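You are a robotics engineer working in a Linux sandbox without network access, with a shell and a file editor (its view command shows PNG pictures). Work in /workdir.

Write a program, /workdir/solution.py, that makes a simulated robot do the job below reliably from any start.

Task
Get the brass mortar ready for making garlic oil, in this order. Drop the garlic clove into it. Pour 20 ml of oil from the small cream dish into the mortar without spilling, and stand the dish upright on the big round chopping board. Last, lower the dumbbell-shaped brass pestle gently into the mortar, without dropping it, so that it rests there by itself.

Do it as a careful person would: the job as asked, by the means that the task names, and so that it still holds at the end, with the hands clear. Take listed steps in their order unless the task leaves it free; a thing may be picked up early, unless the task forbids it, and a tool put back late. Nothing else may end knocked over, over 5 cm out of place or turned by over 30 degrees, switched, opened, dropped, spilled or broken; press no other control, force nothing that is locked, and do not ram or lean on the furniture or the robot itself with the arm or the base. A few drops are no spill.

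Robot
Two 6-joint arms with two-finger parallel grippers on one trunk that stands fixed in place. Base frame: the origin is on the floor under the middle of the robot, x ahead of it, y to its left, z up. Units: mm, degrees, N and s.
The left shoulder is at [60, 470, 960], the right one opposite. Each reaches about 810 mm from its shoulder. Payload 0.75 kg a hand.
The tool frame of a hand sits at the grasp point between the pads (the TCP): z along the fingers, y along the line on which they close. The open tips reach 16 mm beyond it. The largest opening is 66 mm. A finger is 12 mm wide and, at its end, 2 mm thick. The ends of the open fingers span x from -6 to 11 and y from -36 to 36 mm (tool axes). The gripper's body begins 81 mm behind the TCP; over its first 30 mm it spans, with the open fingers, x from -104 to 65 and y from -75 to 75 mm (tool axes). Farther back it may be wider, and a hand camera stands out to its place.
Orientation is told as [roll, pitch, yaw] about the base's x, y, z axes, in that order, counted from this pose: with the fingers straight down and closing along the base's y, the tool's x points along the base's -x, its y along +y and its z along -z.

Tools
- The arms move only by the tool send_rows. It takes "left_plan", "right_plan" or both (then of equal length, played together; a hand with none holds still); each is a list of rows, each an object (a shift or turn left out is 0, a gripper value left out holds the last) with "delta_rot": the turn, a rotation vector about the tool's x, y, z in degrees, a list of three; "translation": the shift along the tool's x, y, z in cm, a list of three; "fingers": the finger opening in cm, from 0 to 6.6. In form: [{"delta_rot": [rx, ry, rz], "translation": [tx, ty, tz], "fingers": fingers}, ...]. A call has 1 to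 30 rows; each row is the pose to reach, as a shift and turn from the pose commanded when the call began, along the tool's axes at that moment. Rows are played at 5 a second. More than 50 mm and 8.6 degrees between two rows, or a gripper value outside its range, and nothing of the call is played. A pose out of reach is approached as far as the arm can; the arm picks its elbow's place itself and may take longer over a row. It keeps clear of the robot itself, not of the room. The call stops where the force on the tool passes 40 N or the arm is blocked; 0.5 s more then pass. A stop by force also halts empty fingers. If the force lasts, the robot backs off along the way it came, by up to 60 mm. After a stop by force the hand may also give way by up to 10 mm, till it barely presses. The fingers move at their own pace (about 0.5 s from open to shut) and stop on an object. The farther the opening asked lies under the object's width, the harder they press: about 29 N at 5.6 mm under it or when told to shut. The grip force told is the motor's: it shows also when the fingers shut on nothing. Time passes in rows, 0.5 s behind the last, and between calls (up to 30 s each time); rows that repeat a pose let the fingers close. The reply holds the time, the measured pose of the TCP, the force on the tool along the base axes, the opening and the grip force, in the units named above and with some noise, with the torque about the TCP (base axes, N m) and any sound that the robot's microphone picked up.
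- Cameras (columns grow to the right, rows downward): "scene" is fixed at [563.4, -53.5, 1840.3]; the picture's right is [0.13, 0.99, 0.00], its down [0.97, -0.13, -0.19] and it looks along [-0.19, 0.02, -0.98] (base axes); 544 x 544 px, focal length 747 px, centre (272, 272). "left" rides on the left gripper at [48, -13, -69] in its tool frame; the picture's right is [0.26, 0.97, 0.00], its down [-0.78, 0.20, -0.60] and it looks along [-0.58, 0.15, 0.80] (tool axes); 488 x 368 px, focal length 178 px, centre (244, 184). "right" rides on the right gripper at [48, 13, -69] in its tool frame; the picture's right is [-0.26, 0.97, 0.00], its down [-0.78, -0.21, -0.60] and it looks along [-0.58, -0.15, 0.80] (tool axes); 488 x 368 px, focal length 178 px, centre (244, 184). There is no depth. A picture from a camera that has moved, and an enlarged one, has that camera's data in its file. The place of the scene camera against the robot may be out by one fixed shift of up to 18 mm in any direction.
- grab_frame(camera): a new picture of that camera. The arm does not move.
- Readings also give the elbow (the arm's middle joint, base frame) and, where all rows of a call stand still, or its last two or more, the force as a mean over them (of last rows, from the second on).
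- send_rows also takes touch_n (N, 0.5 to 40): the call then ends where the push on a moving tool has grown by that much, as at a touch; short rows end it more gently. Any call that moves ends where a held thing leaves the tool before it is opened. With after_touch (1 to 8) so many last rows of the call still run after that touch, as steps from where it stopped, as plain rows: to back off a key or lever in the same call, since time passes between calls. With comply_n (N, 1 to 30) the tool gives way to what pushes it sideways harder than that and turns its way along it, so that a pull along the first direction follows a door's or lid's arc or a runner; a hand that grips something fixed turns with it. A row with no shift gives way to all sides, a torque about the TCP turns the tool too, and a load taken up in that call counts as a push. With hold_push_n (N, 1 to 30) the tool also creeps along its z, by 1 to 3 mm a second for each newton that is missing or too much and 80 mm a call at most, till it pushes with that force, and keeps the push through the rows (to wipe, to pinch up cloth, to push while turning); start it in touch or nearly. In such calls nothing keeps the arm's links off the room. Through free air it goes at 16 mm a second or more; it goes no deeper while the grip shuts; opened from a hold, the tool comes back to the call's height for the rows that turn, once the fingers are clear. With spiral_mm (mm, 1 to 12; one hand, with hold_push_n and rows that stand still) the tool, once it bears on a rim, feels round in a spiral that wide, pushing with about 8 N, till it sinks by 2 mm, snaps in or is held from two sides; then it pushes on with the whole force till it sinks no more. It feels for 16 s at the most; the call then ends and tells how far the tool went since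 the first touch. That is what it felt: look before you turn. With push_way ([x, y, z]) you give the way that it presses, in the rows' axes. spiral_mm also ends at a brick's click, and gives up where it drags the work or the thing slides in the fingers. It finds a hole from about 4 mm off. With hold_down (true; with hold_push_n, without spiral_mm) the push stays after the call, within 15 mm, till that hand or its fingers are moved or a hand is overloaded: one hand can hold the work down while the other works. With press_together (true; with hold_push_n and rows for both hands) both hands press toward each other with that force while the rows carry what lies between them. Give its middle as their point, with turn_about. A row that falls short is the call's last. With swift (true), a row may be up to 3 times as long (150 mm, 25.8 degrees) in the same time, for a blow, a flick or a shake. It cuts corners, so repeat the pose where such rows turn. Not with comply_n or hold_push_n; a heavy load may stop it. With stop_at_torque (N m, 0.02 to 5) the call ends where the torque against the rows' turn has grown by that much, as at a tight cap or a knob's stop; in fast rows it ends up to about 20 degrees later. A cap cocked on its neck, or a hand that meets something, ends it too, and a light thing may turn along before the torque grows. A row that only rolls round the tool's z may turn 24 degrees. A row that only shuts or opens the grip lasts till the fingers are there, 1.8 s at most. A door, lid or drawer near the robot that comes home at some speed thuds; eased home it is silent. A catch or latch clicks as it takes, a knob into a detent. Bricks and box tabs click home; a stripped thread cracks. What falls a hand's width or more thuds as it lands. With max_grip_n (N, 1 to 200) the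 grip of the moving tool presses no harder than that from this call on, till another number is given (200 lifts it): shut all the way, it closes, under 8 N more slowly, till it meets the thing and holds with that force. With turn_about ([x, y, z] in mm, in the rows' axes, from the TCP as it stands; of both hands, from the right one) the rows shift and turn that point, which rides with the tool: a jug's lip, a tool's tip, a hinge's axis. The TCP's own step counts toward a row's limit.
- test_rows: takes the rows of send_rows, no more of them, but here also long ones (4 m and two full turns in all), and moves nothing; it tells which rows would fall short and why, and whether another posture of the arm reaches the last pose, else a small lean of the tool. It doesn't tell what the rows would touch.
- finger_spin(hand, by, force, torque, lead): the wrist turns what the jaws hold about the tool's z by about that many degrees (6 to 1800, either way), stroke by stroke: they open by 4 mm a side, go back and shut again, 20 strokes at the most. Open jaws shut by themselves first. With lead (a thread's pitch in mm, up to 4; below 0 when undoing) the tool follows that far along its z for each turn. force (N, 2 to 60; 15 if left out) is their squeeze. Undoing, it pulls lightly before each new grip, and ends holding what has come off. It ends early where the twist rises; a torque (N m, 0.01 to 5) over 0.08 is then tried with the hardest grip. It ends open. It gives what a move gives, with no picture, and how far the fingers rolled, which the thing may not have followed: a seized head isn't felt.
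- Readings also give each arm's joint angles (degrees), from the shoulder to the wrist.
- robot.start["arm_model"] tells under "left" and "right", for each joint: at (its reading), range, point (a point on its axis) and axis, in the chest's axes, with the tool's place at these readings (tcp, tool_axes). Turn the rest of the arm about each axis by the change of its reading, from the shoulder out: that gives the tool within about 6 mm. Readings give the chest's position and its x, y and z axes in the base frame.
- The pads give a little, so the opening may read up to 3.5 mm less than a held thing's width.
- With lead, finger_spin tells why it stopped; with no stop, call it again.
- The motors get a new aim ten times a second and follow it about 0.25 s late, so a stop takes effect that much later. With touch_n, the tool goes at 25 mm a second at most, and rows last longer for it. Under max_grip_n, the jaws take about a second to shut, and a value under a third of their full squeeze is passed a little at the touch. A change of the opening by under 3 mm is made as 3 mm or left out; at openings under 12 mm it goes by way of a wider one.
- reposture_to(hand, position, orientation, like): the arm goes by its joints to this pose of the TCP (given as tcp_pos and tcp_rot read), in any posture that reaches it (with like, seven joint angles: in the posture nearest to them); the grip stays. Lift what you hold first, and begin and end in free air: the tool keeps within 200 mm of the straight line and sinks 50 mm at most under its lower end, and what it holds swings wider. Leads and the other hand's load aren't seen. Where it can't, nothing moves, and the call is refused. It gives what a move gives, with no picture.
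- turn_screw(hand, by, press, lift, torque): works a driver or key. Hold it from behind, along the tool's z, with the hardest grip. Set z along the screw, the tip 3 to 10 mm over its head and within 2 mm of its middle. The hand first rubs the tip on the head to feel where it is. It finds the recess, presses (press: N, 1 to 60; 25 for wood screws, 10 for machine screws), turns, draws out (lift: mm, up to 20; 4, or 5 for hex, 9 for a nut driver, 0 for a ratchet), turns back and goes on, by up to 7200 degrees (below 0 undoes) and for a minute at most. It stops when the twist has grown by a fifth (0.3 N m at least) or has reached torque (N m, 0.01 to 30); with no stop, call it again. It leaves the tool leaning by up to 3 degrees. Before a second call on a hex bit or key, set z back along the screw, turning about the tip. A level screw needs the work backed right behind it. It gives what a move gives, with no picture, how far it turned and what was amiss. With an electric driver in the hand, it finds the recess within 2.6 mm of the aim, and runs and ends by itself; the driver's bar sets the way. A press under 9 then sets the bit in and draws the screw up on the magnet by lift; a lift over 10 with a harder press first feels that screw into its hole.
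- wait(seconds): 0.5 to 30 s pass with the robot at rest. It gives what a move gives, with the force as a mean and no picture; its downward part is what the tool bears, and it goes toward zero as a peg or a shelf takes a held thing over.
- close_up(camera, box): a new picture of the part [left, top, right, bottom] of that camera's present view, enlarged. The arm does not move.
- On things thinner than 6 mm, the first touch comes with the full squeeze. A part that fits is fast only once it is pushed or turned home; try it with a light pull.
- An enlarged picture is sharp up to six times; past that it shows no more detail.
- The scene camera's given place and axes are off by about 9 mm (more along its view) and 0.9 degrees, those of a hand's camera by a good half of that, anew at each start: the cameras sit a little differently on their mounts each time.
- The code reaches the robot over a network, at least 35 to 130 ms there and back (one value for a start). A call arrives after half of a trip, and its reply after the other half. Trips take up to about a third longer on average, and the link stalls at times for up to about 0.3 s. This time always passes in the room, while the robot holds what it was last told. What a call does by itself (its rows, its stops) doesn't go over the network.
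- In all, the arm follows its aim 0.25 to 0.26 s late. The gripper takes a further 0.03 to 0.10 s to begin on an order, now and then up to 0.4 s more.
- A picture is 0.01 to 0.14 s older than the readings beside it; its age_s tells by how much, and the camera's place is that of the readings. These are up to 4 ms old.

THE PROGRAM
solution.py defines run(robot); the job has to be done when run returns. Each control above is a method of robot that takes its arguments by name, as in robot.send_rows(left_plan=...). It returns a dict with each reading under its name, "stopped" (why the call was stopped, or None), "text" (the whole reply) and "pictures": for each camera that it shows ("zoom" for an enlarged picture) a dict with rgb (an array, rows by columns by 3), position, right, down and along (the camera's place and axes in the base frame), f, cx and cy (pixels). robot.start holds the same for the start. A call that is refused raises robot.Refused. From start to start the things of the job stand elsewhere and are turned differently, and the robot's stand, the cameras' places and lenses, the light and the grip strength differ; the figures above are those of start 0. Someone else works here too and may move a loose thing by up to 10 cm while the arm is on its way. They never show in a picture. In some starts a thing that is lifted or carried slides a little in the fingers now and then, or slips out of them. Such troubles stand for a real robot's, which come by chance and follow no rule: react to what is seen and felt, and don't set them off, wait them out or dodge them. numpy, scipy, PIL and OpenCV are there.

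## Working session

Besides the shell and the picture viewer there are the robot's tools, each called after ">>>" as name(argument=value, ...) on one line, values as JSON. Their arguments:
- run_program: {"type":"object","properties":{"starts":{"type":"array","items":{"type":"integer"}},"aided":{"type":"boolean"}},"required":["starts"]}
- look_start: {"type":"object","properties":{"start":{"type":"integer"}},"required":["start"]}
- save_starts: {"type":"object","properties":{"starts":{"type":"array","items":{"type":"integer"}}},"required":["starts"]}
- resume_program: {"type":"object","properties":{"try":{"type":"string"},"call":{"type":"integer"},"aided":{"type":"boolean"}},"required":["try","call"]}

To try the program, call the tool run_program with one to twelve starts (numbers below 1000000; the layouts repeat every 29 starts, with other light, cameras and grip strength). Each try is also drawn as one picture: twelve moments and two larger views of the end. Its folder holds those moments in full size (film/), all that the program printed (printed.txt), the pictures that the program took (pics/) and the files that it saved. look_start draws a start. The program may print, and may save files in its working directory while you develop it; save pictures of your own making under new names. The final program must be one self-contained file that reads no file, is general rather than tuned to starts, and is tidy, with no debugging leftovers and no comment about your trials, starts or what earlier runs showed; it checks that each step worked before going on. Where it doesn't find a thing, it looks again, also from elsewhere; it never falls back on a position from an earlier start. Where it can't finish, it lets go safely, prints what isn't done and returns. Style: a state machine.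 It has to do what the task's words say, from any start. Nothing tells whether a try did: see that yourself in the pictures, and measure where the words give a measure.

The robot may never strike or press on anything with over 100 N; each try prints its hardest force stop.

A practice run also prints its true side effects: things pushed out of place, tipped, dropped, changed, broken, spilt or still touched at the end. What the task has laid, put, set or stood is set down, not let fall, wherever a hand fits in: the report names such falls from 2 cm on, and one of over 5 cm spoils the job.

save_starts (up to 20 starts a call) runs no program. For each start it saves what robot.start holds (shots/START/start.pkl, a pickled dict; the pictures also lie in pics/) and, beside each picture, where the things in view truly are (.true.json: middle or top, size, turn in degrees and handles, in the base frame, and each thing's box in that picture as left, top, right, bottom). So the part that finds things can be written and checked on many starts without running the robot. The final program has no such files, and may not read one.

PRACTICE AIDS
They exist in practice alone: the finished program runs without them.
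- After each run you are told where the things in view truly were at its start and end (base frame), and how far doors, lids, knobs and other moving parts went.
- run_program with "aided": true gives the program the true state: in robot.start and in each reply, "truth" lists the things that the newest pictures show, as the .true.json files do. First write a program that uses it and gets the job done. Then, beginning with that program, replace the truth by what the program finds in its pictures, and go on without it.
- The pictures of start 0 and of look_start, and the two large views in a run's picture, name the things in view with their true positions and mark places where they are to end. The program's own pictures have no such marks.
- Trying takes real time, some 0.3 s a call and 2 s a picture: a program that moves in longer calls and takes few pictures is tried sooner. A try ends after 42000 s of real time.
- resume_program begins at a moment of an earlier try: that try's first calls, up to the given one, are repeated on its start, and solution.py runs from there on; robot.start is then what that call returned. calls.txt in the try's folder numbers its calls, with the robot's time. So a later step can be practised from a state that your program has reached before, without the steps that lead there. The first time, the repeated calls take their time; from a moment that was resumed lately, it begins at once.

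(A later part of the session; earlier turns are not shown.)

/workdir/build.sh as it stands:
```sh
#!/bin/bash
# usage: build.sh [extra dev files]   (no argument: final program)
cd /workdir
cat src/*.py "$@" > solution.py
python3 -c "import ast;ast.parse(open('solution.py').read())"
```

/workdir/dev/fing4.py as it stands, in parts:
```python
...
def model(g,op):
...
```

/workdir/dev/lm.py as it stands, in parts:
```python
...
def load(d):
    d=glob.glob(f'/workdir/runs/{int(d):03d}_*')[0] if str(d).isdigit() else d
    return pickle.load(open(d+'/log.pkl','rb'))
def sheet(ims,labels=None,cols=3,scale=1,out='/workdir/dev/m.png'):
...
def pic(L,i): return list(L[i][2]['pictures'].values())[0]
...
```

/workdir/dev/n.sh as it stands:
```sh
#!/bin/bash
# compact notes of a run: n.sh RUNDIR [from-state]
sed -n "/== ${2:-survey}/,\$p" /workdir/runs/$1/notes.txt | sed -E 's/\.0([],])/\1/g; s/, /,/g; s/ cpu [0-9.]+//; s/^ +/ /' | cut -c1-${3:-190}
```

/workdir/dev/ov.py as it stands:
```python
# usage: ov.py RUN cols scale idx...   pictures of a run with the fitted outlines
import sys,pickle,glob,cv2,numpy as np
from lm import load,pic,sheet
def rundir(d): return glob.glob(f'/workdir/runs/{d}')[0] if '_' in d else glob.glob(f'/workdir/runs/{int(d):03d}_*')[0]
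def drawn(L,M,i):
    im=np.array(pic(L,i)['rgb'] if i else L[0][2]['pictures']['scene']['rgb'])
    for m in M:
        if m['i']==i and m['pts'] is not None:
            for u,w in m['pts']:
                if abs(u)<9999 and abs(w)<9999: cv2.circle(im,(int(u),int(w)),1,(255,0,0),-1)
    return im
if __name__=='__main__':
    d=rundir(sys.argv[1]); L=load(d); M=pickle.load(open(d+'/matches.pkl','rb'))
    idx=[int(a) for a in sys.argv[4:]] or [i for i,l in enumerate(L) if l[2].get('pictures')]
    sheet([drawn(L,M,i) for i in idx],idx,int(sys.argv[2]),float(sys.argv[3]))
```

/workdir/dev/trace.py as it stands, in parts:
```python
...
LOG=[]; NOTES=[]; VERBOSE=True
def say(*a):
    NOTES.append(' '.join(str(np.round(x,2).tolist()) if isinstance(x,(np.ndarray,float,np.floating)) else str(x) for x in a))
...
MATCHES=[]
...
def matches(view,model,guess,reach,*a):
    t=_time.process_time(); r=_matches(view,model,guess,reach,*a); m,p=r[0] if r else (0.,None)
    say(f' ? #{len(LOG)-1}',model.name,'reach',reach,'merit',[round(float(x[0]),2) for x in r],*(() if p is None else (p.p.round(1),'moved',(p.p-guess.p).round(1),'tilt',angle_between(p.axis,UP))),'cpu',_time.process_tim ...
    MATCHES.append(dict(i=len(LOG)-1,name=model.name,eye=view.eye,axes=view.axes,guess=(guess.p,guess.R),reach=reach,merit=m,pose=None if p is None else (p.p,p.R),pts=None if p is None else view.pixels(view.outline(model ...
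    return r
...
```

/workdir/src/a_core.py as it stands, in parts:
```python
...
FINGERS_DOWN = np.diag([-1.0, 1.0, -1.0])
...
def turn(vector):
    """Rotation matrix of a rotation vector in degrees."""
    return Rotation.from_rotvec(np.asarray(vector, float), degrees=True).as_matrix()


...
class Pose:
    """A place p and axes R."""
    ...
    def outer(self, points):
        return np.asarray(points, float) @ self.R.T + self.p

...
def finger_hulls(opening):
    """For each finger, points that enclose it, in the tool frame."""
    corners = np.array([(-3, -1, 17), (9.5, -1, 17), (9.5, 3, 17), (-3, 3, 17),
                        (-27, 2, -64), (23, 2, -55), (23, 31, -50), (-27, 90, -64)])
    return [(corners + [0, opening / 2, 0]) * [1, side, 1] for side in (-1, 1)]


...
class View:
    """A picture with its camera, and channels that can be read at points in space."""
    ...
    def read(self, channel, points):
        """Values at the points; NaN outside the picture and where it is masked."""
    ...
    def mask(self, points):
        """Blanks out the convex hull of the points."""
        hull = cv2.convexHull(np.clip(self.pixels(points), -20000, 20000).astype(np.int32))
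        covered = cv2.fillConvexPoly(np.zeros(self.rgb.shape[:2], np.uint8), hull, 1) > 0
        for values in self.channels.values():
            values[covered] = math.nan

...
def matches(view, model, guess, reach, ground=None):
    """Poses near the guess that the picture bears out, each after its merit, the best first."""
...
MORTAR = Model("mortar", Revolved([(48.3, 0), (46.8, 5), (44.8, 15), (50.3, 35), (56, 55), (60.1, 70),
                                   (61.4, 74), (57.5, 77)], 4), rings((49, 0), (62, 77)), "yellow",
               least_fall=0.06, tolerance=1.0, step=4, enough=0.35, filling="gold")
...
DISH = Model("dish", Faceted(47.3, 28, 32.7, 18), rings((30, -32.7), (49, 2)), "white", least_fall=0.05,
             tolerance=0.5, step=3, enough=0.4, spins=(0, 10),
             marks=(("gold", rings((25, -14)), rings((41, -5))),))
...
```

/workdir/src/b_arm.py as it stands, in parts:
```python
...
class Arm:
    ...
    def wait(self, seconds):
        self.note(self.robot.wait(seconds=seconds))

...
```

```bash
cd /workdir && python3 - <<'E'
s=open('dev/trace.py').read()
# one line per picture and model: keep the best of several guesses
s=s.replace("""    say(f' ? #{len(LOG)-1}',model.name,""","""    key=f' ? #{len(LOG)-1} {model.name}'
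    if NOTES[-1].startswith(key) and MATCHES[-1]['name']==model.name and m<=MATCHES[-1]['merit']: return r
    if NOTES[-1].startswith(key): NOTES.pop(); MATCHES.pop()
    say(f' ? #{len(LOG)-1}',model.name,""")
open('dev/trace.py','w').write(s)
E
dev/n.sh 011_start1 pour 180 | awk '/\? #/{k=$2$3; if(k==p) next; p=k} {print}' | grep -v "^ File\|^ *~~\|^Trace" | head -90
```

```text
== pour
 #58 r n17 d [89.7,11.7,-122.4] -> [507.2,-184.3,1011.5] [29.8,7.2,-65.4] F [0,-0.7,-10.2] op 3.8 7.0 q [32,15,85,4,50,97]  t 75.7
 #59 r n15 d [102.2,68.2,47.9] -> [538.5,-57.3,1039.5] [34.1,5.3,-42.2] F [-22.9,-19.3,-10.9] op 3.8 7.0 q [38,36,46,11,64,80]  t 79.4
 ? #60 dish reach 6 merit [0.85] [573.6,-30.3,1035] moved [0.4,-1.6,-3.3] tilt 2.82
 ~ #60 oil 59.52 dish tilt 2.82 oil tilt 1.66 off 1.17
 ? #61 mortar reach 30 merit [0.77] [546.2,-5.8,870] moved [-3,-9,1.8] tilt 2.78
 ? #62 mortar reach 12 merit [1] [546.8,-5.1,870.1] moved [0.5,0.7,0.2] tilt 1.47
 #63 r n7 d [-3.7,-25,23.5] -> [536,-61.8,983.1] [32.8,2.8,-39.8] F [25.4,19,3.3] op 3.8 6.7 q [38,36,58,11,55,74]  t 82.2
 #64 r n4 d [1.8,10.2,-20.4] -> [534.3,-63.3,1004.2] [34.7,2.1,-39.6] F [16.7,11.3,-2] op 3.8 6.3 q [38,33,59,11,55,74]  t 83.7
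 ? #65 dish reach 6 merit [0.9] [567.4,-33.7,1001.2] moved [-0.9,1.2,0.9] tilt 1.3
 ~ #65 oil 45.88 dish tilt 1.23 oil tilt 1.52 off 0.72
 ? #66 mortar reach 12 merit [0.67] [544.4,-2,859.2] moved [1.8,1.8,-11.2] tilt 1.61
 #67 r n10 d [2.6,-0.5,12.4] -> [532.8,-57.2,1010.2] [33.4,-12.9,-41.4] F [2.4,1,-0.2] op 3.8 6.5 q [44,33,58,-10,55,84]  t 86.8
 #68 r n8 d [2.9,-5.1,13.6] -> [534.5,-55.3,1004.3] [32,-18.2,-41.5] F [-18.7,-19.8,-7.3] op 3.8 6.8 q [45,35,56,-16,56,87]  t 89.1
 #69 r n7 d [2.9,-3.3,6.8] -> [535.1,-54.1,997.1] [30.4,-20.4,-41.1] F [-18.4,-20.1,-8.1] op 3.8 6.9 q [46,36,55,-19,57,88]  t 91.2
 #71 r n15 d [-6.1,-0.1,-3.2] -> [538.1,-54.8,987.6] [33.4,2.3,-41.9] F [8,8.2,-1.4] op 3.8 6.7 q [39,36,56,9,55,78]  t 97.5
 ? #73 dish reach 6 merit [0.77] [572.5,-27,984.3] moved [0.2,-0.2,-0] tilt 1.6
 ~ #73 oil 41.49 dish tilt 1.71 oil tilt 2.86 off 1.23
 ? #75 dish reach 6 merit [0.8] [572.5,-27.3,983.9] moved [-0.1,0,-0.1] tilt 2.73
 ~ #75 oil 41.33 dish tilt 2.84 oil tilt 2.96 off 0.12
POURED 11.51 tilt 23.33 bias 0.98
 #76 r n3 d [-1.2,1.8,-7.1] -> [537.7,-57.3,983] [35,3.9,-41.7] F [24.1,21,2.3] op 3.8 6.8 q [38,35,60,12,52,76]  t 103.2
 #77 r n2 d [0.3,6.3,-9.9] -> [537.7,-58.1,994.6] [36.1,3.6,-41.1] F [23.3,19.4,2.2] op 3.8 6.8 q [38,34,60,12,52,75]  t 104.3
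 ? #78 dish reach 6 merit [0.86] [571.9,-29.5,992.9] moved [0.3,0.1,0.5] tilt 1.39
 ~ #78 oil 41.7 dish tilt 1.39 oil tilt 1.27 off 0.36
 ? #79 mortar reach 12 merit [0.43] [549,-6.2,863.9] moved [2.5,-7.6,3] tilt 0.31
 #80 r n12 d [-4.4,-0.8,-4.8] -> [539.6,-67,1000.5] [32.2,-13.7,-41.5] F [2.2,0.3,-6.1] op 3.8 6.9 q [43,34,58,-10,54,84]  t 107.9
 #81 r n8 d [4.7,1.9,1.2] -> [536.6,-62.4,1013.2] [32.1,-19.5,-41.6] F [-12.7,-14.1,-7] op 3.8 6.9 q [45,34,57,-18,56,86]  t 110.2
 #82 r n7 d [4.4,-5.9,11.1] -> [537.1,-61.5,1010.9] [31.4,-21.5,-41.4] F [-12.9,-15.3,-4.8] op 3.8 6.6 q [46,34,56,-20,57,87]  t 112.3
 #84 r n16 d [-3.5,-4.9,5.6] -> [540.9,-64.3,1004.1] [34.8,3.6,-41.3] F [-3.4,-1.4,-0.1] op 3.8 6.6 q [37,34,57,12,56,76]  t 119.0
 ? #86 dish reach 6 merit [0.85] [575.1,-36.1,1000.8] moved [-0,0.2,-0.3] tilt 0.47
 ~ #86 oil 38.23 dish tilt 0.53 oil tilt 0.54 off 0.06
 ? #88 dish reach 6 merit [0.83] [575.1,-36.4,1000.2] moved [-0.2,-0.2,-0.1] tilt 0.6
 ~ #88 oil 38.14 dish tilt 0.72 oil tilt 0.82 off 0.1
POURED 14.57 tilt 25.54 bias 2.03
 #89 r n2 d [-0.9,-3.8,3.8] -> [540,-65.3,990.2] [34.5,4.1,-41.3] F [12.3,9.7,4.2] op 3.8 6.8 q [37,34,59,12,54,75]  t 124.3
 #90 r n2 d [-0.5,4.6,-6.3] -> [540.6,-66.3,987.2] [34.5,3.9,-41.6] F [15.8,12.2,1.7] op 3.8 6.9 q [37,34,60,12,53,75]  t 125.4
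 #91 r n2 d [0.8,6.6,-8.5] -> [541.1,-66.4,987.8] [34.7,3.8,-41.6] F [3.2,2.4,-7.9] op 3.8 7.3 q [37,34,60,12,53,75]  t 126.4
 #92 r n2 d [1.2,6,-8.1] -> [542.1,-65.9,996.1] [35.4,3.6,-41.5] F [0.5,0,-8.6] op 3.8 6.5 q [37,34,59,12,53,75]  t 127.5
 ? #93 dish reach 6 merit [0.82] [576.4,-37.7,993.9] moved [0.3,0,0.3] tilt 0.17
 ~ #93 oil 38.14 dish tilt 0.34 oil tilt 0.21 off 0.16
 ? #94 mortar reach 12 merit [0.32] [546.8,-4.5,862.3] moved [-2.8,2,-1.5] tilt 0.89
 ? #95 mortar reach 140.0 merit [0.43,0.02,0,0,-0] [542,-6,865.6] moved [-7.6,0.5,1.7] tilt 1.33
 ? #96 mortar reach 12 merit [0.46] [544.9,-6.3,870.1] moved [2.9,-0.3,4.6] tilt 1.75
 #97 r n13 d [8.5,5.4,-6.9] -> [536,-62.9,1023.6] [32.1,-15.2,-41.5] F [-11.5,-12.1,-10.1] op 3.8 6.8 q [44,34,54,-12,59,84]  t 132.0
 #98 r n8 d [7.6,-6,14.2] -> [533.7,-58.5,1022.4] [31.2,-21.3,-41.2] F [-6,-7,-0.1] op 3.8 6.9 q [46,34,54,-19,59,86]  t 134.3
 #99 r n7 d [4.9,-6.7,12.6] -> [534.9,-58.9,1004.5] [28.6,-23.1,-39.8] F [-15.8,-18,-5.5] op 3.8 6.8 q [47,36,54,-21,60,86]  t 136.4
 #101 r n18 d [-7.9,1.5,-5] -> [538.1,-60.3,1000.5] [32.4,3.8,-41.4] F [-4.4,-2.4,-5.5] op 3.8 6.9 q [38,36,53,10,59,77]  t 143.3
 ? #103 dish reach 6 merit [0.78] [572.3,-32.2,997.7] moved [0.1,-0.1,-0.3] tilt 1.38
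 ~ #103 oil 33.47 dish tilt 1.19 oil tilt 3.12 off 2.03
 ? #105 dish reach 6 merit [0.8] [572.5,-32.3,996.5] moved [0.1,0,-0.1] tilt 3.19
 ~ #105 oil 33.15 dish tilt 3.19 oil tilt 3.34 off 0.15
POURED 19.2 tilt 27.21 bias 1.84
== set_dish
set [-79.55,104.94,32.7] 10.7
 #106 r n10 d [71.4,-9.9,-54.2] -> [466,-42.1,1035.1] [32.9,3.6,-43.2] F [19.9,17.4,4.7] op 3.8 6.8 q [45,25,66,5,56,88]  t 150.6
 #107 r n12 d [105.8,13,2.7] -> [393.9,34.8,1068.7] [37.9,3.5,-46.2] F [-12.4,-18.7,-8.1] op 3.8 6.6 q [59,26,60,-8,57,108]  t 153.8
 #108 r n14 d [-2.7,-27.9,126.3] -> [427.9,76.6,950.5] [35.9,3.7,-46.3] F [-14.8,-21.9,-2.8] op 3.8 6.7 q [58,42,54,-7,48,108]  t 157.3
 ? #109 dish reach 6 merit [0.58] [463,98.4,949] moved [-1.7,-3.3,1.1] tilt 2.33
 ~ #109 oil 39.61 dish tilt 2.33 oil tilt 2.45 off 3.61
 #110 r n6 d [2.8,-10,26] -> [433.3,85,924.8] [33.3,4.3,-54.1] F [-14.7,-27.6,-4.4] op 3.8 6.8 q [59,48,46,-11,53,118]  t 159.5
 ? #111 dish reach 6 merit [0.68] [474.8,104.7,921.4] moved [3.8,2.8,-1.9] tilt 1.65
 ~ #111 oil 36.21 dish tilt 1.65 oil tilt 1.16 off 1.41
 #112 r n22 d [-3.3,-24.1,36.7] -> [433.4,84.5,923.5] [33,4.1,-54.3] F [-11.9,-20.2,-4.8] op 3.8 6.3 q [59,48,46,-11,54,118] stopped in row 4 (right hand): the force on the tool ch
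LOWERED [0.1,-0.5,-1.3] stopped in row 4 (right hand): the force on the tool changed by as much as was asked; the commanded pose now lies on the row's line,as far along as the tool
 ? #113 dish reach 6 merit [0.64] [474.6,103.6,920.3] moved [-0.3,-0.5,0.7] tilt 1.9
 ~ #113 oil 39.74 dish tilt 1.07 oil tilt 0.78 off 0.4
dish rests [6.39,1.53,13.69] 0.78
 #114 r n2 d [0,0,0] -> [433.2,86.4,928.4] [33.2,4.4,-54] F [-5,-7.6,-0.3] op 31.6 0.1 q [59,48,45,-11,54,118]  t 162.8
 #115 r n8 d [0.2,-0.6,-50] -> [413.3,68.7,949.3] [31.8,3.6,-54.2] F [16.4,27.3,0.2] op 31.6 0.2 q [60,42,53,-12,55,119]  t 165.1
== check_dish
 ? #116 dish reach 12 merit [0.24] [481.5,108.9,913.8] moved [7.5,5.6,-4.3] tilt 2.3
 ? #117 dish reach 140.0 merit [0.08,0,-0] [407,72.3,912.7] moved [-67,-30.9,-5.4] tilt 0.6
 try: _run(r)
 state = getattr(job,state.name.lower())()
 dish = self.sight(self.right,DISH)
 raise Setback(f"the {model.name} is not to be seen where it was")
<run_path>.Setback: the dish is not to be seen where it was
```

View /workdir/runs/011_start1/film.png

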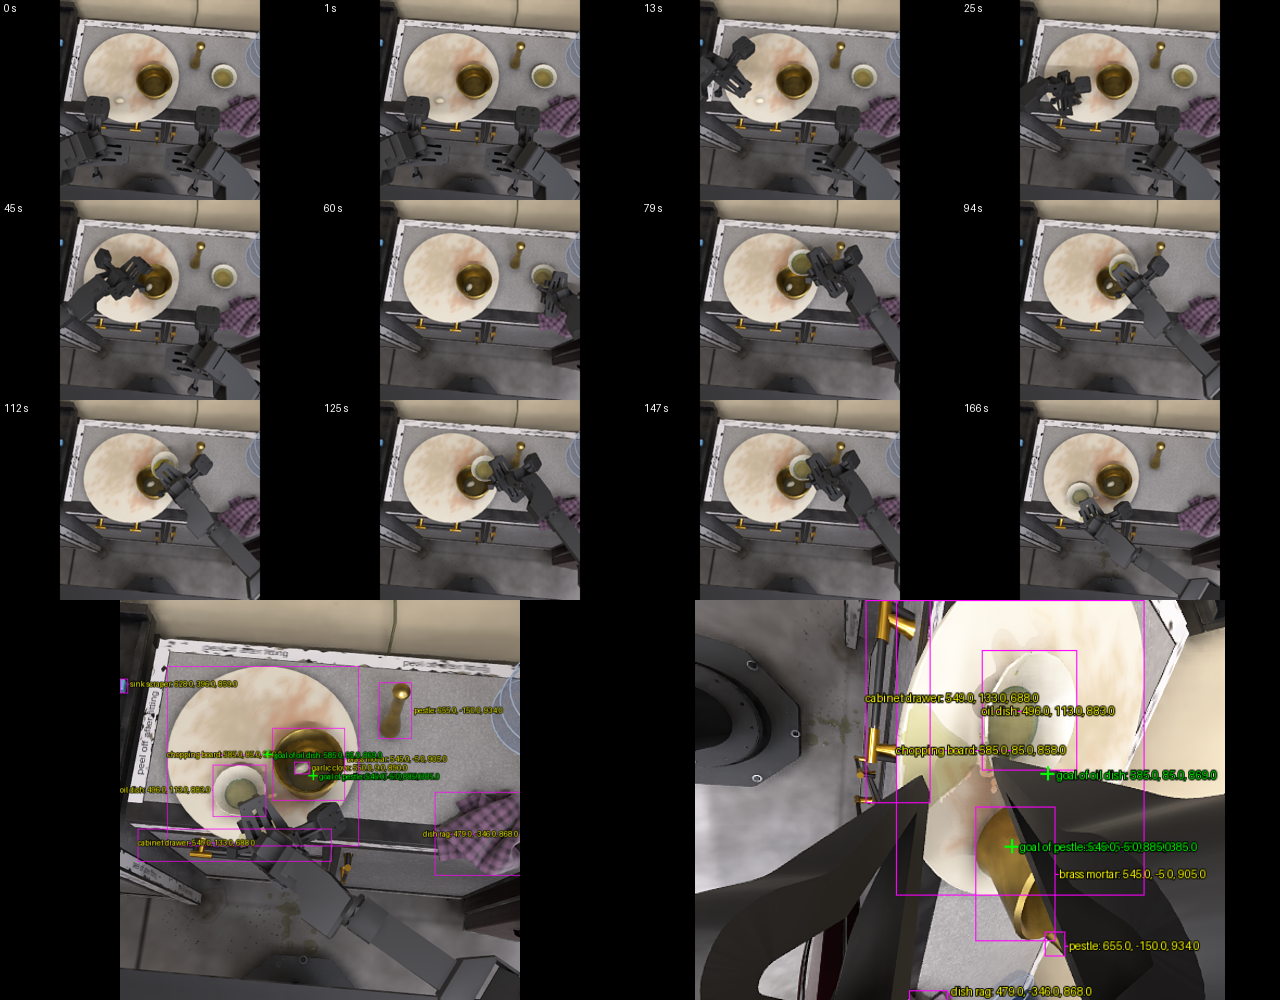

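```bash
cd /workdir && grep -A22 "#4[5-9] r" runs/011_start1/notes.txt | grep " r n" | tail -7 | cut -c1-170; cd dev; python3 - <<'E'
from lm import load
L=load('/workdir/runs/011_start1')
for i in range(48,58):
    if L[i][0]=='send_rows': print(i,{k:v for k,v in L[i][1].items() if k!='right_plan'},L[i][1]['right_plan'][0].get('fingers'),L[i][2]['right_opening'],L[i][2]['right_gripper_force'],L[i][2]['time'])
print(L[112][2]['stopped'])
L=load('/workdir/runs/009_start1')
for i in (62,63): print(i,{k:v for k,v in L[i][1].items() if k!='right_plan'},L[i][1]['right_plan'][0].get('fingers'),L[i][2]['right_opening'],L[i][2]['right_gripper_force'],L[i][2]['time'])
E
cd ..; cat > solution.py <<'E'
import numpy as np
from scipy.spatial.transform import Rotation as Ro
def run(robot):
    o=robot.start
    def show(tag,o):
        t=[x for x in o.get('truth') or [] if x['name']=='oil dish']
        print(tag,o['time'],o['right_tcp_pos'],o['right_tcp_rot'],o['right_contact_force'],o['right_gripper_force'],t and (t[0]['centre'],t[0]['tilt']),o['stopped'])
    show('start',o)
    show('grip',robot.send_rows(right_plan=[{'fingers':0}]*3,max_grip_n=200))
    for k in range(3):
        R=Ro.from_euler('xyz',o['right_tcp_rot'],degrees=True).as_matrix()@np.diag([-1.,1,-1])
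        o=robot.send_rows(right_plan=[{'translation':[0,0,0]}]*8,hold_push_n=2,push_way=(-R[2]).tolist())
        show('push',o)
        if k==0: print(o['text'].split('\n')[-3:])
    show('wait',robot.wait(seconds=1))
    show('open',robot.send_rows(right_plan=[{'fingers':3.2}]*3))
E
```

```text
   #45 r n2 d [3.2, 6.1, -2.0] -> [550.5, -256.5, 900.5] [31.1, 9.4, -87.5] F [-14.8, -7.3, 0.3] op 25.9 0.1 q [25, 22, 97, -8, 29, 121]  t 60.0
   #47 r n3 d [-1.1, -0.9, 18.8] -> [558.2, -252.9, 885.3] [30.9, 9.1, -87.3] F [-15.4, -6.8, 1.2] op 25.9 0.1 q [25, 25, 96, -8, 28, 121]  t 61.5
   #53 r n2 d [0.0, 0.0, 0.0] -> [560.6, -252.9, 886.2] [31.4, 8.9, -87.3] F [-2.3, -0.7, 3.6] op 3.8 7.3 q [25, 25, 96, -9, 28, 122]  t 68.1
   #54 r n2 d [0.0, 0.0, 0.0] -> [560.6, -252.9, 886.1] [31.4, 8.9, -87.3] F [-1.7, 0.0, 4.5] op 3.8 6.7 q [25, 25, 96, -9, 28, 122]  t 69.2
   #56 r n5 d [4.0, 13.3, -21.7] -> [557.3, -253.8, 892.2] [28.3, 7.8, -87.7] F [-4.9, -1.9, -8.5] op 3.8 7.3 q [25, 25, 93, -8, 33, 120]  t 71.2
   #58 r n17 d [89.7, 11.7, -122.4] -> [507.2, -184.3, 1011.5] [29.8, 7.2, -65.4] F [0.0, -0.7, -10.2] op 3.8 7.0 q [32, 15, 85, 4, 50, 97]  t 75.7
   #59 r n15 d [102.2, 68.2, 47.9] -> [538.5, -57.3, 1039.5] [34.1, 5.3, -42.2] F [-22.9, -19.3, -10.9] op 3.8 7.0 q [38, 36, 46, 11, 64, 80]  t 79.4
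53 {'max_grip_n': 7} 0.0 3.8 7.3 68.1
54 {'max_grip_n': 200} 0.0 3.8 6.7 69.2
56 {} None 3.8 7.3 71.2
stopped in row 4 (right hand): the force on the tool changed by as much as was asked; the commanded pose now lies on the row's line, as far along as the tool got
62 {'max_grip_n': 6} 0.0 4.9 6.7 62.1
63 {'max_grip_n': 200} 0.0 4.3 22.8 63.2
```

>>> resume_program(try="011_start1", call=110, aided=true)

```text
start 1: the program ran to its end; ended at 172 s after 6 calls; force stops 0; side effects: none; picture: runs/012_start1/film.png
truly, at the start (base frame, mm): garlic clove middle [483.0, 115.0, 874.0], turned -88.0 degrees; brass mortar middle [545.0, -5.0, 905.0], turned -90.0 degrees; oil dish middle [606.0, -257.0, 867.0], turned 73.0 degrees; chopping board middle [585.0, 85.0, 858.0], turned -90.0 degrees; pestle middle [655.0, -150.0, 934.0], turned -90.0 degrees; dish rag middle [479.0, -346.0, 868.0], its own corners [[519.0, -279.0, 854.0], [484.0, -366.0, 853.0], [414.0, -398.0, 826.0], [410.0, -254.0, 844.0]], 32% lying open
truly, at the end (base frame, mm): garlic clove middle [550.0, 9.0, 890.0], turned -51.0 degrees; brass mortar middle [545.0, -5.0, 905.0], turned -90.0 degrees; oil dish middle [476.0, 106.0, 883.0], turned 101.0 degrees; chopping board middle [585.0, 85.0, 858.0], turned -90.0 degrees; pestle middle [655.0, -150.0, 934.0], turned -90.0 degrees; cabinet drawer middle [549.0, 133.0, 688.0], slid to 0.0 (shut 0.0, open 260.0); sink scraper middle [628.0, 396.0, 859.0], turned -88.0 degrees; dish rag middle [479.0, -346.0, 868.0], its own corners [[519.0, -279.0, 854.0], [484.0, -366.0, 853.0], [414.0, -398.0, 826.0], [410.0, -254.0, 844.0]], 32% lying open
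truly, parts that move: cabinet drawer slides from 0 (shut) to 260 (open) mm: 0 at the start, 0 to 0 on the way, 0 at the end; tall cabinet door turns from 0 (shut) to 88 (open) degrees: 0 at the start, 0 to 0 on the way, 0 at the end
start 159.5 [433.3, 84.9, 924.9] [33.3, 4.3, -54.1] [-16.6, -27.6, -2.6] 6.7 ([475.0, 102.0, 902.0], 3) None
grip 160.7 [433.5, 85.3, 924.7] [33.3, 4.2, -54.1] [-14.5, -26.2, -3.9] 6.7 ([475.0, 102.0, 902.0], 3) None
push 163.0 [434.1, 86.6, 915.9] [33.7, 4.5, -54.1] [3.3, 3.8, 5.8] 6.8 ([476.0, 103.0, 894.0], 3) None
["right joints allow a turn about the tool's z of: [50.0, -290.0]", 'chest position: [0.1, -0.1, 960.0]', 'chest axes: [[1.0, 0.0, 0.0], [0.0, 1.0, 0.0], [0.0, 0.0, 1.0]]']
push 165.4 [434.3, 88.3, 903.1] [34.1, 4.6, -54.0] [6.3, 8.4, 8.4] 6.4 ([476.0, 105.0, 884.0], 2) None
push 167.7 [433.9, 88.7, 902.7] [34.1, 4.6, -54.0] [-1.3, -1.6, 6.8] 6.0 ([476.0, 106.0, 885.0], 4) None
wait 169.3 [433.9, 88.8, 902.5] [34.1, 4.6, -53.9] [-1.6, -2.6, 7.8] 6.4 ([476.0, 106.0, 885.0], 5) None
open 171.6 [433.7, 89.0, 902.4] [34.1, 4.8, -54.0] [0.5, 3.5, 1.4] 0.1 ([476.0, 106.0, 883.0], 0) None
```

```bash
cd /workdir/dev && dev=1; ./n.sh 011_start0 drop_clove 150 | awk '/\? #/{k=$2$3; if(k==p) next; p=k} {print}' | grep -E "\?|~|==|POUR" | head -60; python3 - <<'E'
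from ov import *
ims=[];lab=[]
for r,idx in(('011_start1',(62,66,79,94,111,113,116)),('011_start0',None)):
    d=rundir(r); L=load(d); M=pickle.load(open(d+'/matches.pkl','rb'))
    idx=idx or [m['i'] for m in M if m['name']=='clove'][-1:]+[len(L)-4,len(L)-3,len(L)-2,len(L)-1]
    for i in idx:
        if L[i][2].get('pictures'): ims.append(drawn(L,M,i)[:368]); lab.append(f'{r} {i}')
sheet(ims,lab,4,0.7)
E
```

```text
== drop_clove
 ? #38 mortar reach 30 merit [0.39] [499.9,-55.2,870.8] moved [8.2,5.8,-0.2] tilt 3.22
 ? #39 mortar reach 12 merit [0.36] [499.9,-55.6,870.9] moved [0,-0.4,0.1] tilt 3.12
 ? #42 mortar reach 12 merit [0.66] [487.8,-55.9,871.9] moved [-6.2,5.6,0.8] tilt 1.61
== check_clove
 ? #48 mortar reach 15 merit [0.88] [486.5,-56.9,870.9] moved [2.1,-1.5,-0.9] tilt 2.94
 ? #48 clove reach 33 merit [0.87,0.18] [490.8,-75.7,894.2] moved [3.1,-19.1,-1.2] tilt 3.05
== pick_dish
 ? #52 dish reach 30 merit [0.99] [418.5,-218.7,883.5] moved [0.8,6.3,-4.3] tilt 2.76
 ? #53 dish reach 12 merit [0.99] [419.3,-218.4,882.6] moved [0.8,0.3,-0.9] tilt 2.79
 ? #56 dish reach 12 merit [0.95] [425.8,-225.5,884.2] moved [3.1,-2.9,1.2] tilt 0.9
 ? #59 dish reach 12 merit [0.97] [426.4,-226.4,883.9] moved [1.1,-1.1,0.3] tilt 0.24
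 ? #61 dish reach 12 merit [0.96] [427,-226.8,884.2] moved [0.6,-0.5,0.2] tilt 0.14
 ~ #63 oil 46.38 dish tilt 0.0 oil tilt 0.21 off 0.21
 ~ #65 oil 46.31 dish tilt 0.0 oil tilt 0.47 off 0.47
 ? #68 dish reach 6 merit [0.97] [425.4,-225.7,884.5] moved [-2.3,0.4,0.2] tilt 2.09
 ~ #68 oil 45.69 dish tilt 2.09 oil tilt 1.92 off 0.18
 ? #70 dish reach 6 merit [0.97] [422.9,-226.1,895.1] moved [-0.1,0.1,-0] tilt 1.58
 ~ #70 oil 43.27 dish tilt 1.46 oil tilt 1.77 off 0.67
== pour
 ? #74 dish reach 6 merit [0.77] [501.3,-91.7,1017.8] moved [0.3,-0.2,-0.5] tilt 0.18
 ~ #74 oil 42.02 dish tilt 0.58 oil tilt 1.08 off 1.15
 ? #75 mortar reach 30 merit [0.78] [496.6,-59.9,860.5] moved [12.3,-4.5,-11.3] tilt 1.26
 ? #76 mortar reach 12 merit [0.8] [497.9,-59.2,860.6] moved [1.2,0.7,0.1] tilt 2.36
 ? #78 dish reach 6 merit [0.79] [509.3,-93,994.2] moved [0.4,0.4,-0.5] tilt 0.54
 ~ #78 oil 43.1 dish tilt 0.54 oil tilt 2.76 off 2.25
 ? #79 mortar reach 12 merit [0.5] [503.6,-62.8,854.8] moved [12.4,-3.4,-4.4] tilt 0.87
 ? #86 dish reach 6 merit [0.76] [518.3,-96.5,976.2] moved [-0.5,-0.3,0.6] tilt 2.5
 ~ #86 oil 29.66 dish tilt 2.44 oil tilt 1.43 off 1.48
 ? #88 dish reach 6 merit [0.74] [518.2,-96.8,977.6] moved [-0.1,-0.2,0.2] tilt 1.55
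 ~ #88 oil 28.74 dish tilt 1.39 oil tilt 1.73 off 0.34
 ? #90 dish reach 6 merit [0.77] [518.4,-96.9,977.7] moved [0.1,0.2,-0] tilt 1.91
 ~ #90 oil 29.05 dish tilt 1.91 oil tilt 1.57 off 0.44
POURED 16.58 tilt 25.98 bias -1.24
 ? #92 dish reach 6 merit [0.75] [518.4,-98.1,985.1] moved [0.3,0.6,-0.3] tilt 0.42
 ~ #92 oil 29.42 dish tilt 0.75 oil tilt 0.84 off 0.42
 ? #93 mortar reach 12 merit [0.32] [501.3,-60.6,851.9] moved [-0.2,1.9,-2.5] tilt 0.49
 ? #94 mortar reach 140.0 merit [0.06,0.01,0,0,0] [474.7,8.4,874] moved [-26.8,70.9,19.7] tilt 0.32
 ~~~~^^^
 ~~~~~~~~~~^^^^^^^^^^^^^
```

View /workdir/dev/m.png

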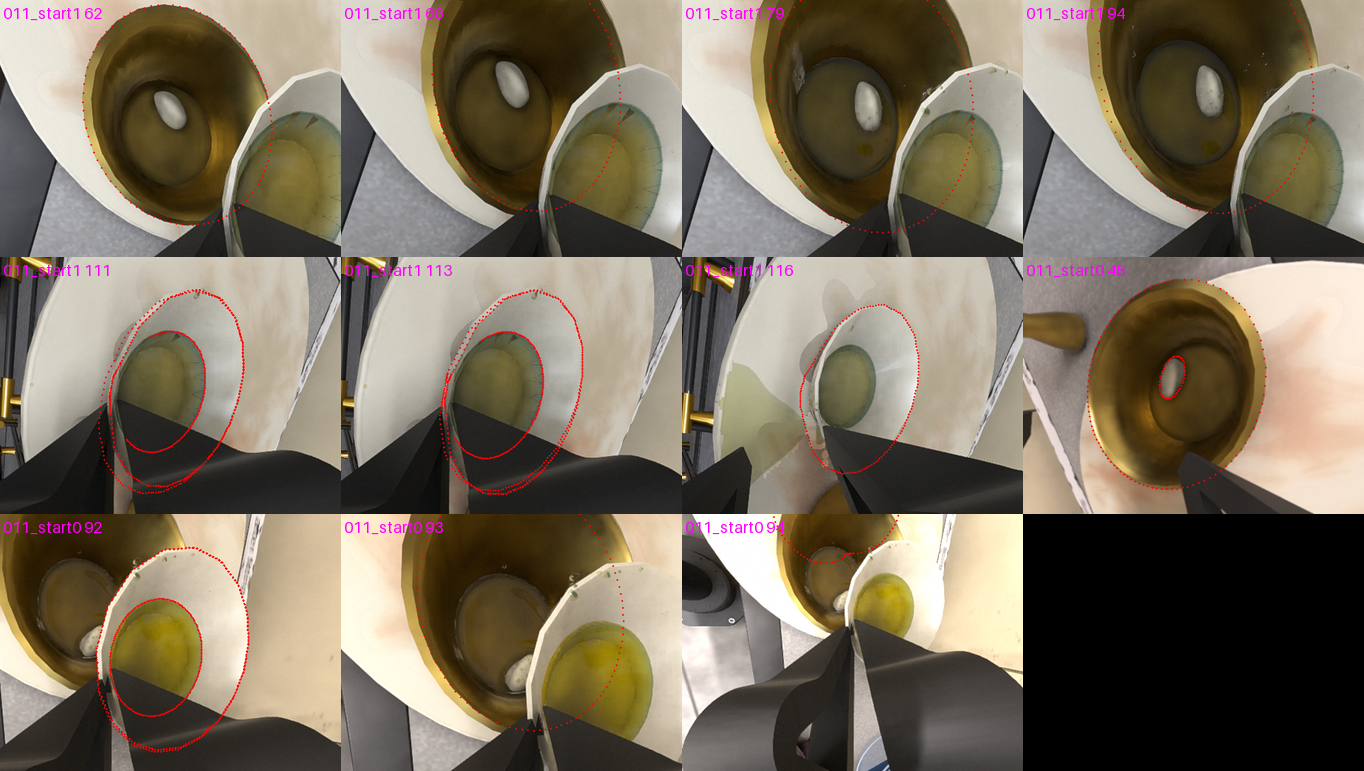

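```bash
cd /workdir && ./build.sh && cd dev && python3 - <<'E'
import sys; sys.path[:0]=['/workdir']
from ov import *
ims=[];lab=[]
for r,idx in(('011_start1',(79,111,116)),('011_start0',(39,93))):
    d=rundir(r); L=load(d)
    for i in idx:
        rgb=np.array(pic(L,i)['rgb']); s=cv2.GaussianBlur(rgb.astype(np.float32),(0,0),1.0); R,G,B=cv2.split(s)
        iv=np.log(G+10)-0.6*np.log(R+10)-0.4*np.log(B+10); ti=np.log((R+G+20)/(2*B+20))
        g=lambda c:np.dstack([np.clip(c,0,255).astype(np.uint8)]*3)
        ims+=[rgb,g((iv-np.median(iv))*2500+110),g(ti*220+30),g(B)]; lab+=[f'{r} {i}','ivory','tint','blue']
sheet(ims,lab,4,0.68)
E
```

```text
(no output)
```

View /workdir/dev/m.png

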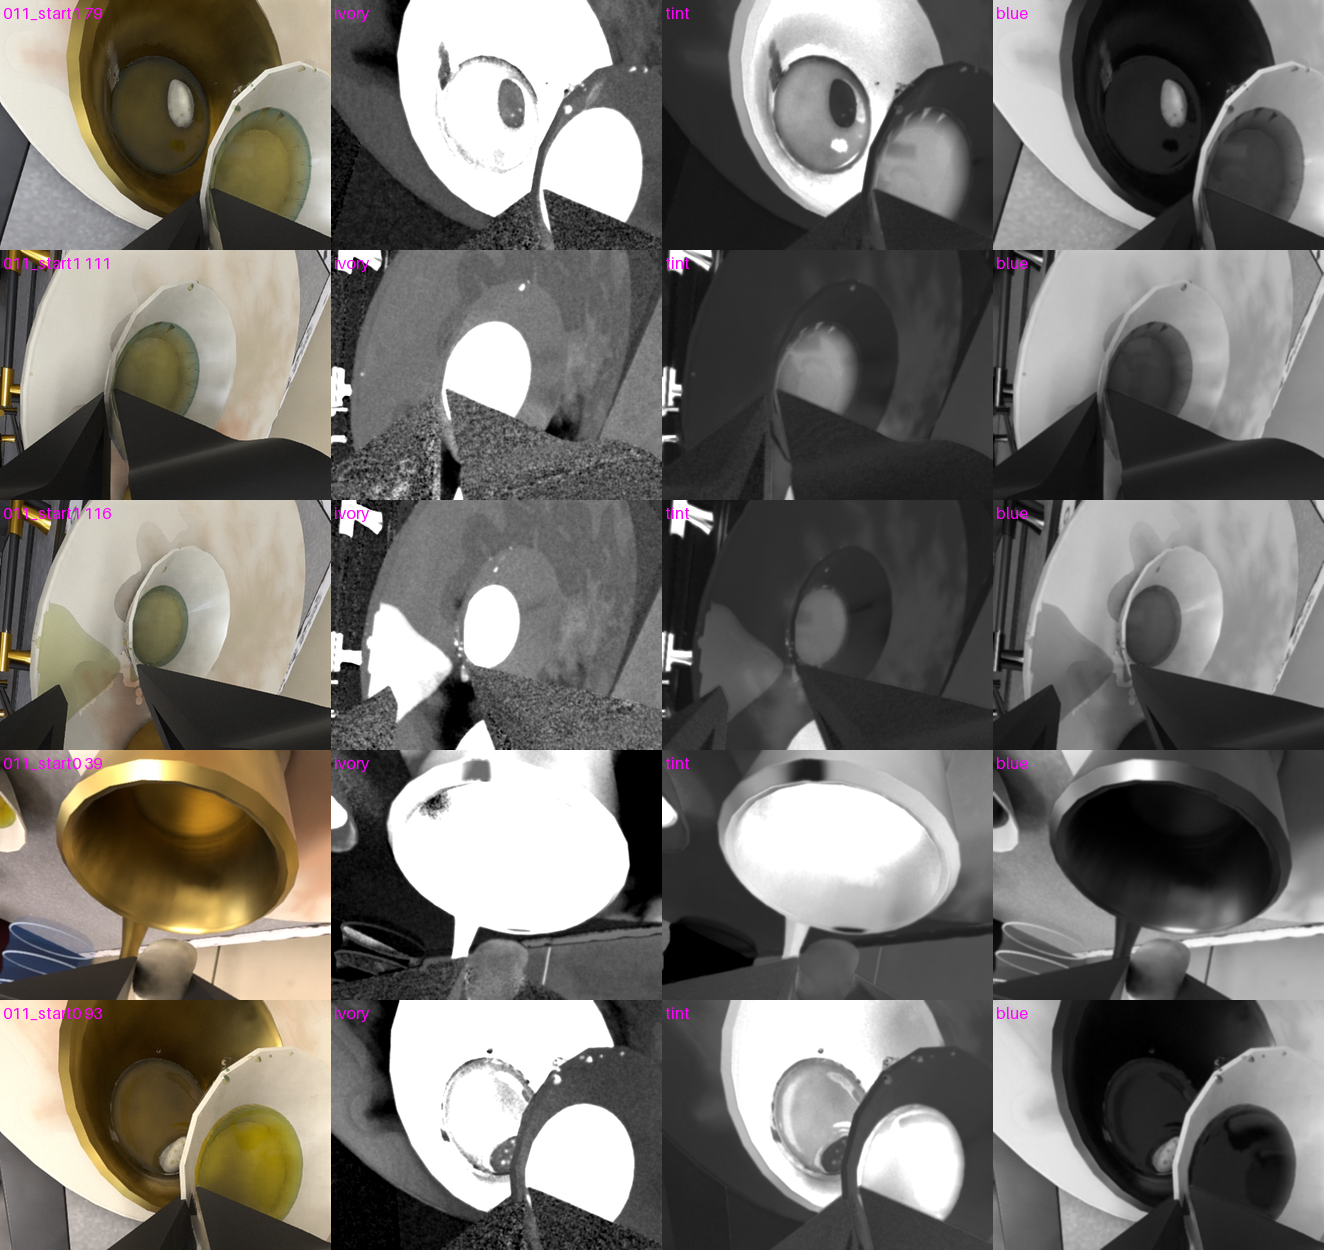

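```bash
cd /workdir/dev && cat > reg.py <<'E'
# replays recorded hand-camera fits with other channels
import sys; sys.path[:0]=['/workdir']
from ov import *
from solution import *
import solution as S
def view_of(L,m,held=None):
    i=m['i']; v=View(pic(L,i)); v.eye=m['eye']; v.axes=m['axes']
    s=cv2.GaussianBlur(v.rgb.astype(np.float32),(0,0),0.7); R,G,B=cv2.split(s)
    iv=np.log(G+10)-0.6*np.log(R+10)-0.4*np.log(B+10); ti=np.log((R+G+20)/(2*B+20))
    v.channels['iv']=np.tanh((iv-0.02)*8)*0.5; v.channels['ti']=np.minimum(ti,0.8); v.channels['mix']=np.tanh((iv-0.02)*6)*0.3+np.minimum(ti,0.8)*0.6
    return v
def masked(L,m,M):
    v=view_of(L,m); i=m['i']; side=L[i][1]['camera']
    if side=='scene': return v
    o=next(L[j][2] for j in range(i,-1,-1) if side+'_tcp_pos' in L[j][2])
    P=pic(L,i); raw=View(P); Rc=v.axes.T@raw.axes
    R=Rc@Rotation.from_euler('xyz',o[side+'_tcp_rot'],degrees=True).as_matrix()@FINGERS_DOWN
    pose=Pose(o[side+'_tcp_pos'],R)
    for h in finger_hulls(o[side+'_opening']): v.mask(pose.outer(h))
    if o[side+'_opening']<6:
        d=[x for x in M if x['name']=='dish' and x['i']<i and x['pose']][-1]
        if m['name']!='dish': v.mask(Pose(*d['pose']).outer(DISH.hull))
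    return v
if __name__=='__main__':
  rng=np.random.default_rng(0)
  for r in sys.argv[1:]:
    d=rundir(r); L=load(d); M=pickle.load(open(d+'/matches.pkl','rb'))
    for m in M:
        if m['name']!='mortar' or m['reach']>15 or L[m['i']][1]['camera']=='scene': continue
        v=masked(L,m,M); out=f"{r} {m['i']:3d}"
        gs=[Pose(m['guess'][0]+rng.normal(0,4,3),turn(rng.normal(0,1.2,3))) for _ in range(4)]
        for ch in('yellow','iv','ti','mix'):
            res=[(matches(v,replace(MORTAR,channel=ch),g,12) or [(0,g)])[0] for g in gs]
            P=np.array([p.p for _,p in res])
            out+=f" |{ch} {np.mean([a for a,_ in res]):.2f} {P.mean(0).round().astype(int).tolist()} sd{np.linalg.norm(P.std(0)):.1f}".replace(', ',',')
        print(out)
E
python3 reg.py 009_start0 009_start1 011_start0 011_start1
```

```text
009_start0  35 |yellow 0.38 [494,-54,874] sd4.6 |iv 0.61 [497,-58,871] sd0.3 |ti 0.63 [496,-58,871] sd0.5 |mix 0.66 [497,-58,871] sd0.3
009_start0  37 |yellow 0.39 [492,-53,878] sd8.3 |iv 0.63 [497,-58,871] sd0.2 |ti 0.65 [496,-58,871] sd0.5 |mix 0.66 [496,-58,871] sd0.5
009_start0  39 |yellow 0.34 [496,-54,867] sd3.7 |iv 0.66 [492,-52,869] sd0.3 |ti 0.61 [491,-52,870] sd0.1 |mix 0.64 [492,-52,869] sd0.1
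009_start1  27 |yellow 0.45 [553,4,867] sd0.1 |iv 0.67 [553,3,866] sd0.1 |ti 0.68 [553,4,867] sd0.2 |mix 0.69 [553,4,867] sd0.2
009_start1  30 |yellow 0.76 [548,3,868] sd0.1 |iv 0.79 [548,2,867] sd0.2 |ti 0.80 [548,3,867] sd0.2 |mix 0.79 [548,2,867] sd0.2
009_start1  72 |yellow 1.00 [541,-3,870] sd1.0 |iv 0.99 [541,-2,869] sd1.1 |ti 0.99 [541,-3,869] sd1.1 |mix 1.00 [541,-3,869] sd1.1
009_start1  77 |yellow 0.45 [544,-6,868] sd4.7 |iv 0.58 [540,-5,869] sd1.1 |ti 0.55 [540,-5,869] sd1.1 |mix 0.57 [540,-5,869] sd1.0
009_start1  91 |yellow 0.56 [544,-3,868] sd3.2 |iv 0.57 [542,-4,869] sd1.5 |ti 0.58 [542,-4,869] sd1.5 |mix 0.60 [542,-4,869] sd1.5
009_start1 104 |yellow 0.47 [546,-5,866] sd5.0 |iv 0.55 [542,-3,869] sd1.5 |ti 0.54 [542,-3,869] sd1.4 |mix 0.54 [542,-3,869] sd1.4
011_start0  39 |yellow 0.41 [502,-58,870] sd1.7 |iv 0.80 [498,-54,871] sd0.3 |ti 0.72 [498,-53,872] sd0.2 |mix 0.77 [498,-54,871] sd0.2
011_start0  42 |yellow 0.60 [488,-56,872] sd0.2 |iv 0.84 [492,-58,870] sd0.2 |ti 0.82 [491,-58,870] sd0.2 |mix 0.86 [492,-58,870] sd0.3
011_start0  48 |yellow 0.88 [487,-57,871] sd0.1 |iv 1.00 [487,-57,870] sd0.1 |ti 0.92 [486,-57,870] sd0.2 |mix 0.97 [487,-57,870] sd0.2
011_start0  76 |yellow 0.81 [498,-60,862] sd3.0 |iv 0.96 [492,-64,867] sd2.0 |ti 0.99 [493,-64,868] sd2.6 |mix 0.98 [492,-63,867] sd2.0
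011_start0  79 |yellow 0.53 [504,-63,858] sd3.5 |iv 0.70 [495,-64,867] sd0.6 |ti 0.72 [495,-64,867] sd0.6 |mix 0.74 [495,-64,867] sd0.6
011_start0  93 |yellow 0.35 [500,-62,855] sd8.0 |iv 0.26 [497,-62,864] sd5.6 |ti 0.24 [496,-62,863] sd5.4 |mix 0.25 [496,-63,864] sd5.4
011_start1  28 |yellow 0.54 [552,3,867] sd1.7 |iv 0.83 [550,5,867] sd0.1 |ti 0.75 [550,4,867] sd0.1 |mix 0.80 [550,4,867] sd0.2
011_start1  31 |yellow 0.66 [549,3,868] sd0.1 |iv 0.84 [549,3,868] sd0.1 |ti 0.78 [549,3,868] sd0.1 |mix 0.81 [549,3,868] sd0.1
011_start1  36 |yellow 0.90 [549,1,870] sd0.1 |iv 0.98 [549,1,869] sd0.1 |ti 0.93 [549,1,869] sd0.1 |mix 0.97 [549,1,869] sd0.2
011_start1  62 |yellow 0.95 [546,-4,870] sd1.0 |iv 0.99 [546,-4,868] sd0.4 |ti 1.00 [547,-4,869] sd0.4 |mix 1.00 [547,-4,868] sd0.5
011_start1  66 |yellow 0.55 [546,-3,867] sd3.4 |iv 0.66 [543,-5,869] sd1.6 |ti 0.70 [544,-5,869] sd1.5 |mix 0.70 [544,-5,869] sd1.5
011_start1  79 |yellow 0.51 [545,-2,866] sd5.1 |iv 0.56 [544,-4,869] sd1.1 |ti 0.53 [544,-4,869] sd1.0 |mix 0.53 [544,-4,869] sd1.0
011_start1  94 |yellow 0.32 [545,-5,860] sd2.7 |iv 0.48 [542,-4,869] sd0.9 |ti 0.49 [542,-4,868] sd2.0 |mix 0.48 [542,-4,869] sd0.9
011_start1  96 |yellow 0.45 [543,-5,867] sd4.0 |iv 0.49 [543,-4,869] sd1.0 |ti 0.49 [543,-4,869] sd1.0 |mix 0.48 [543,-4,869] sd1.0
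```

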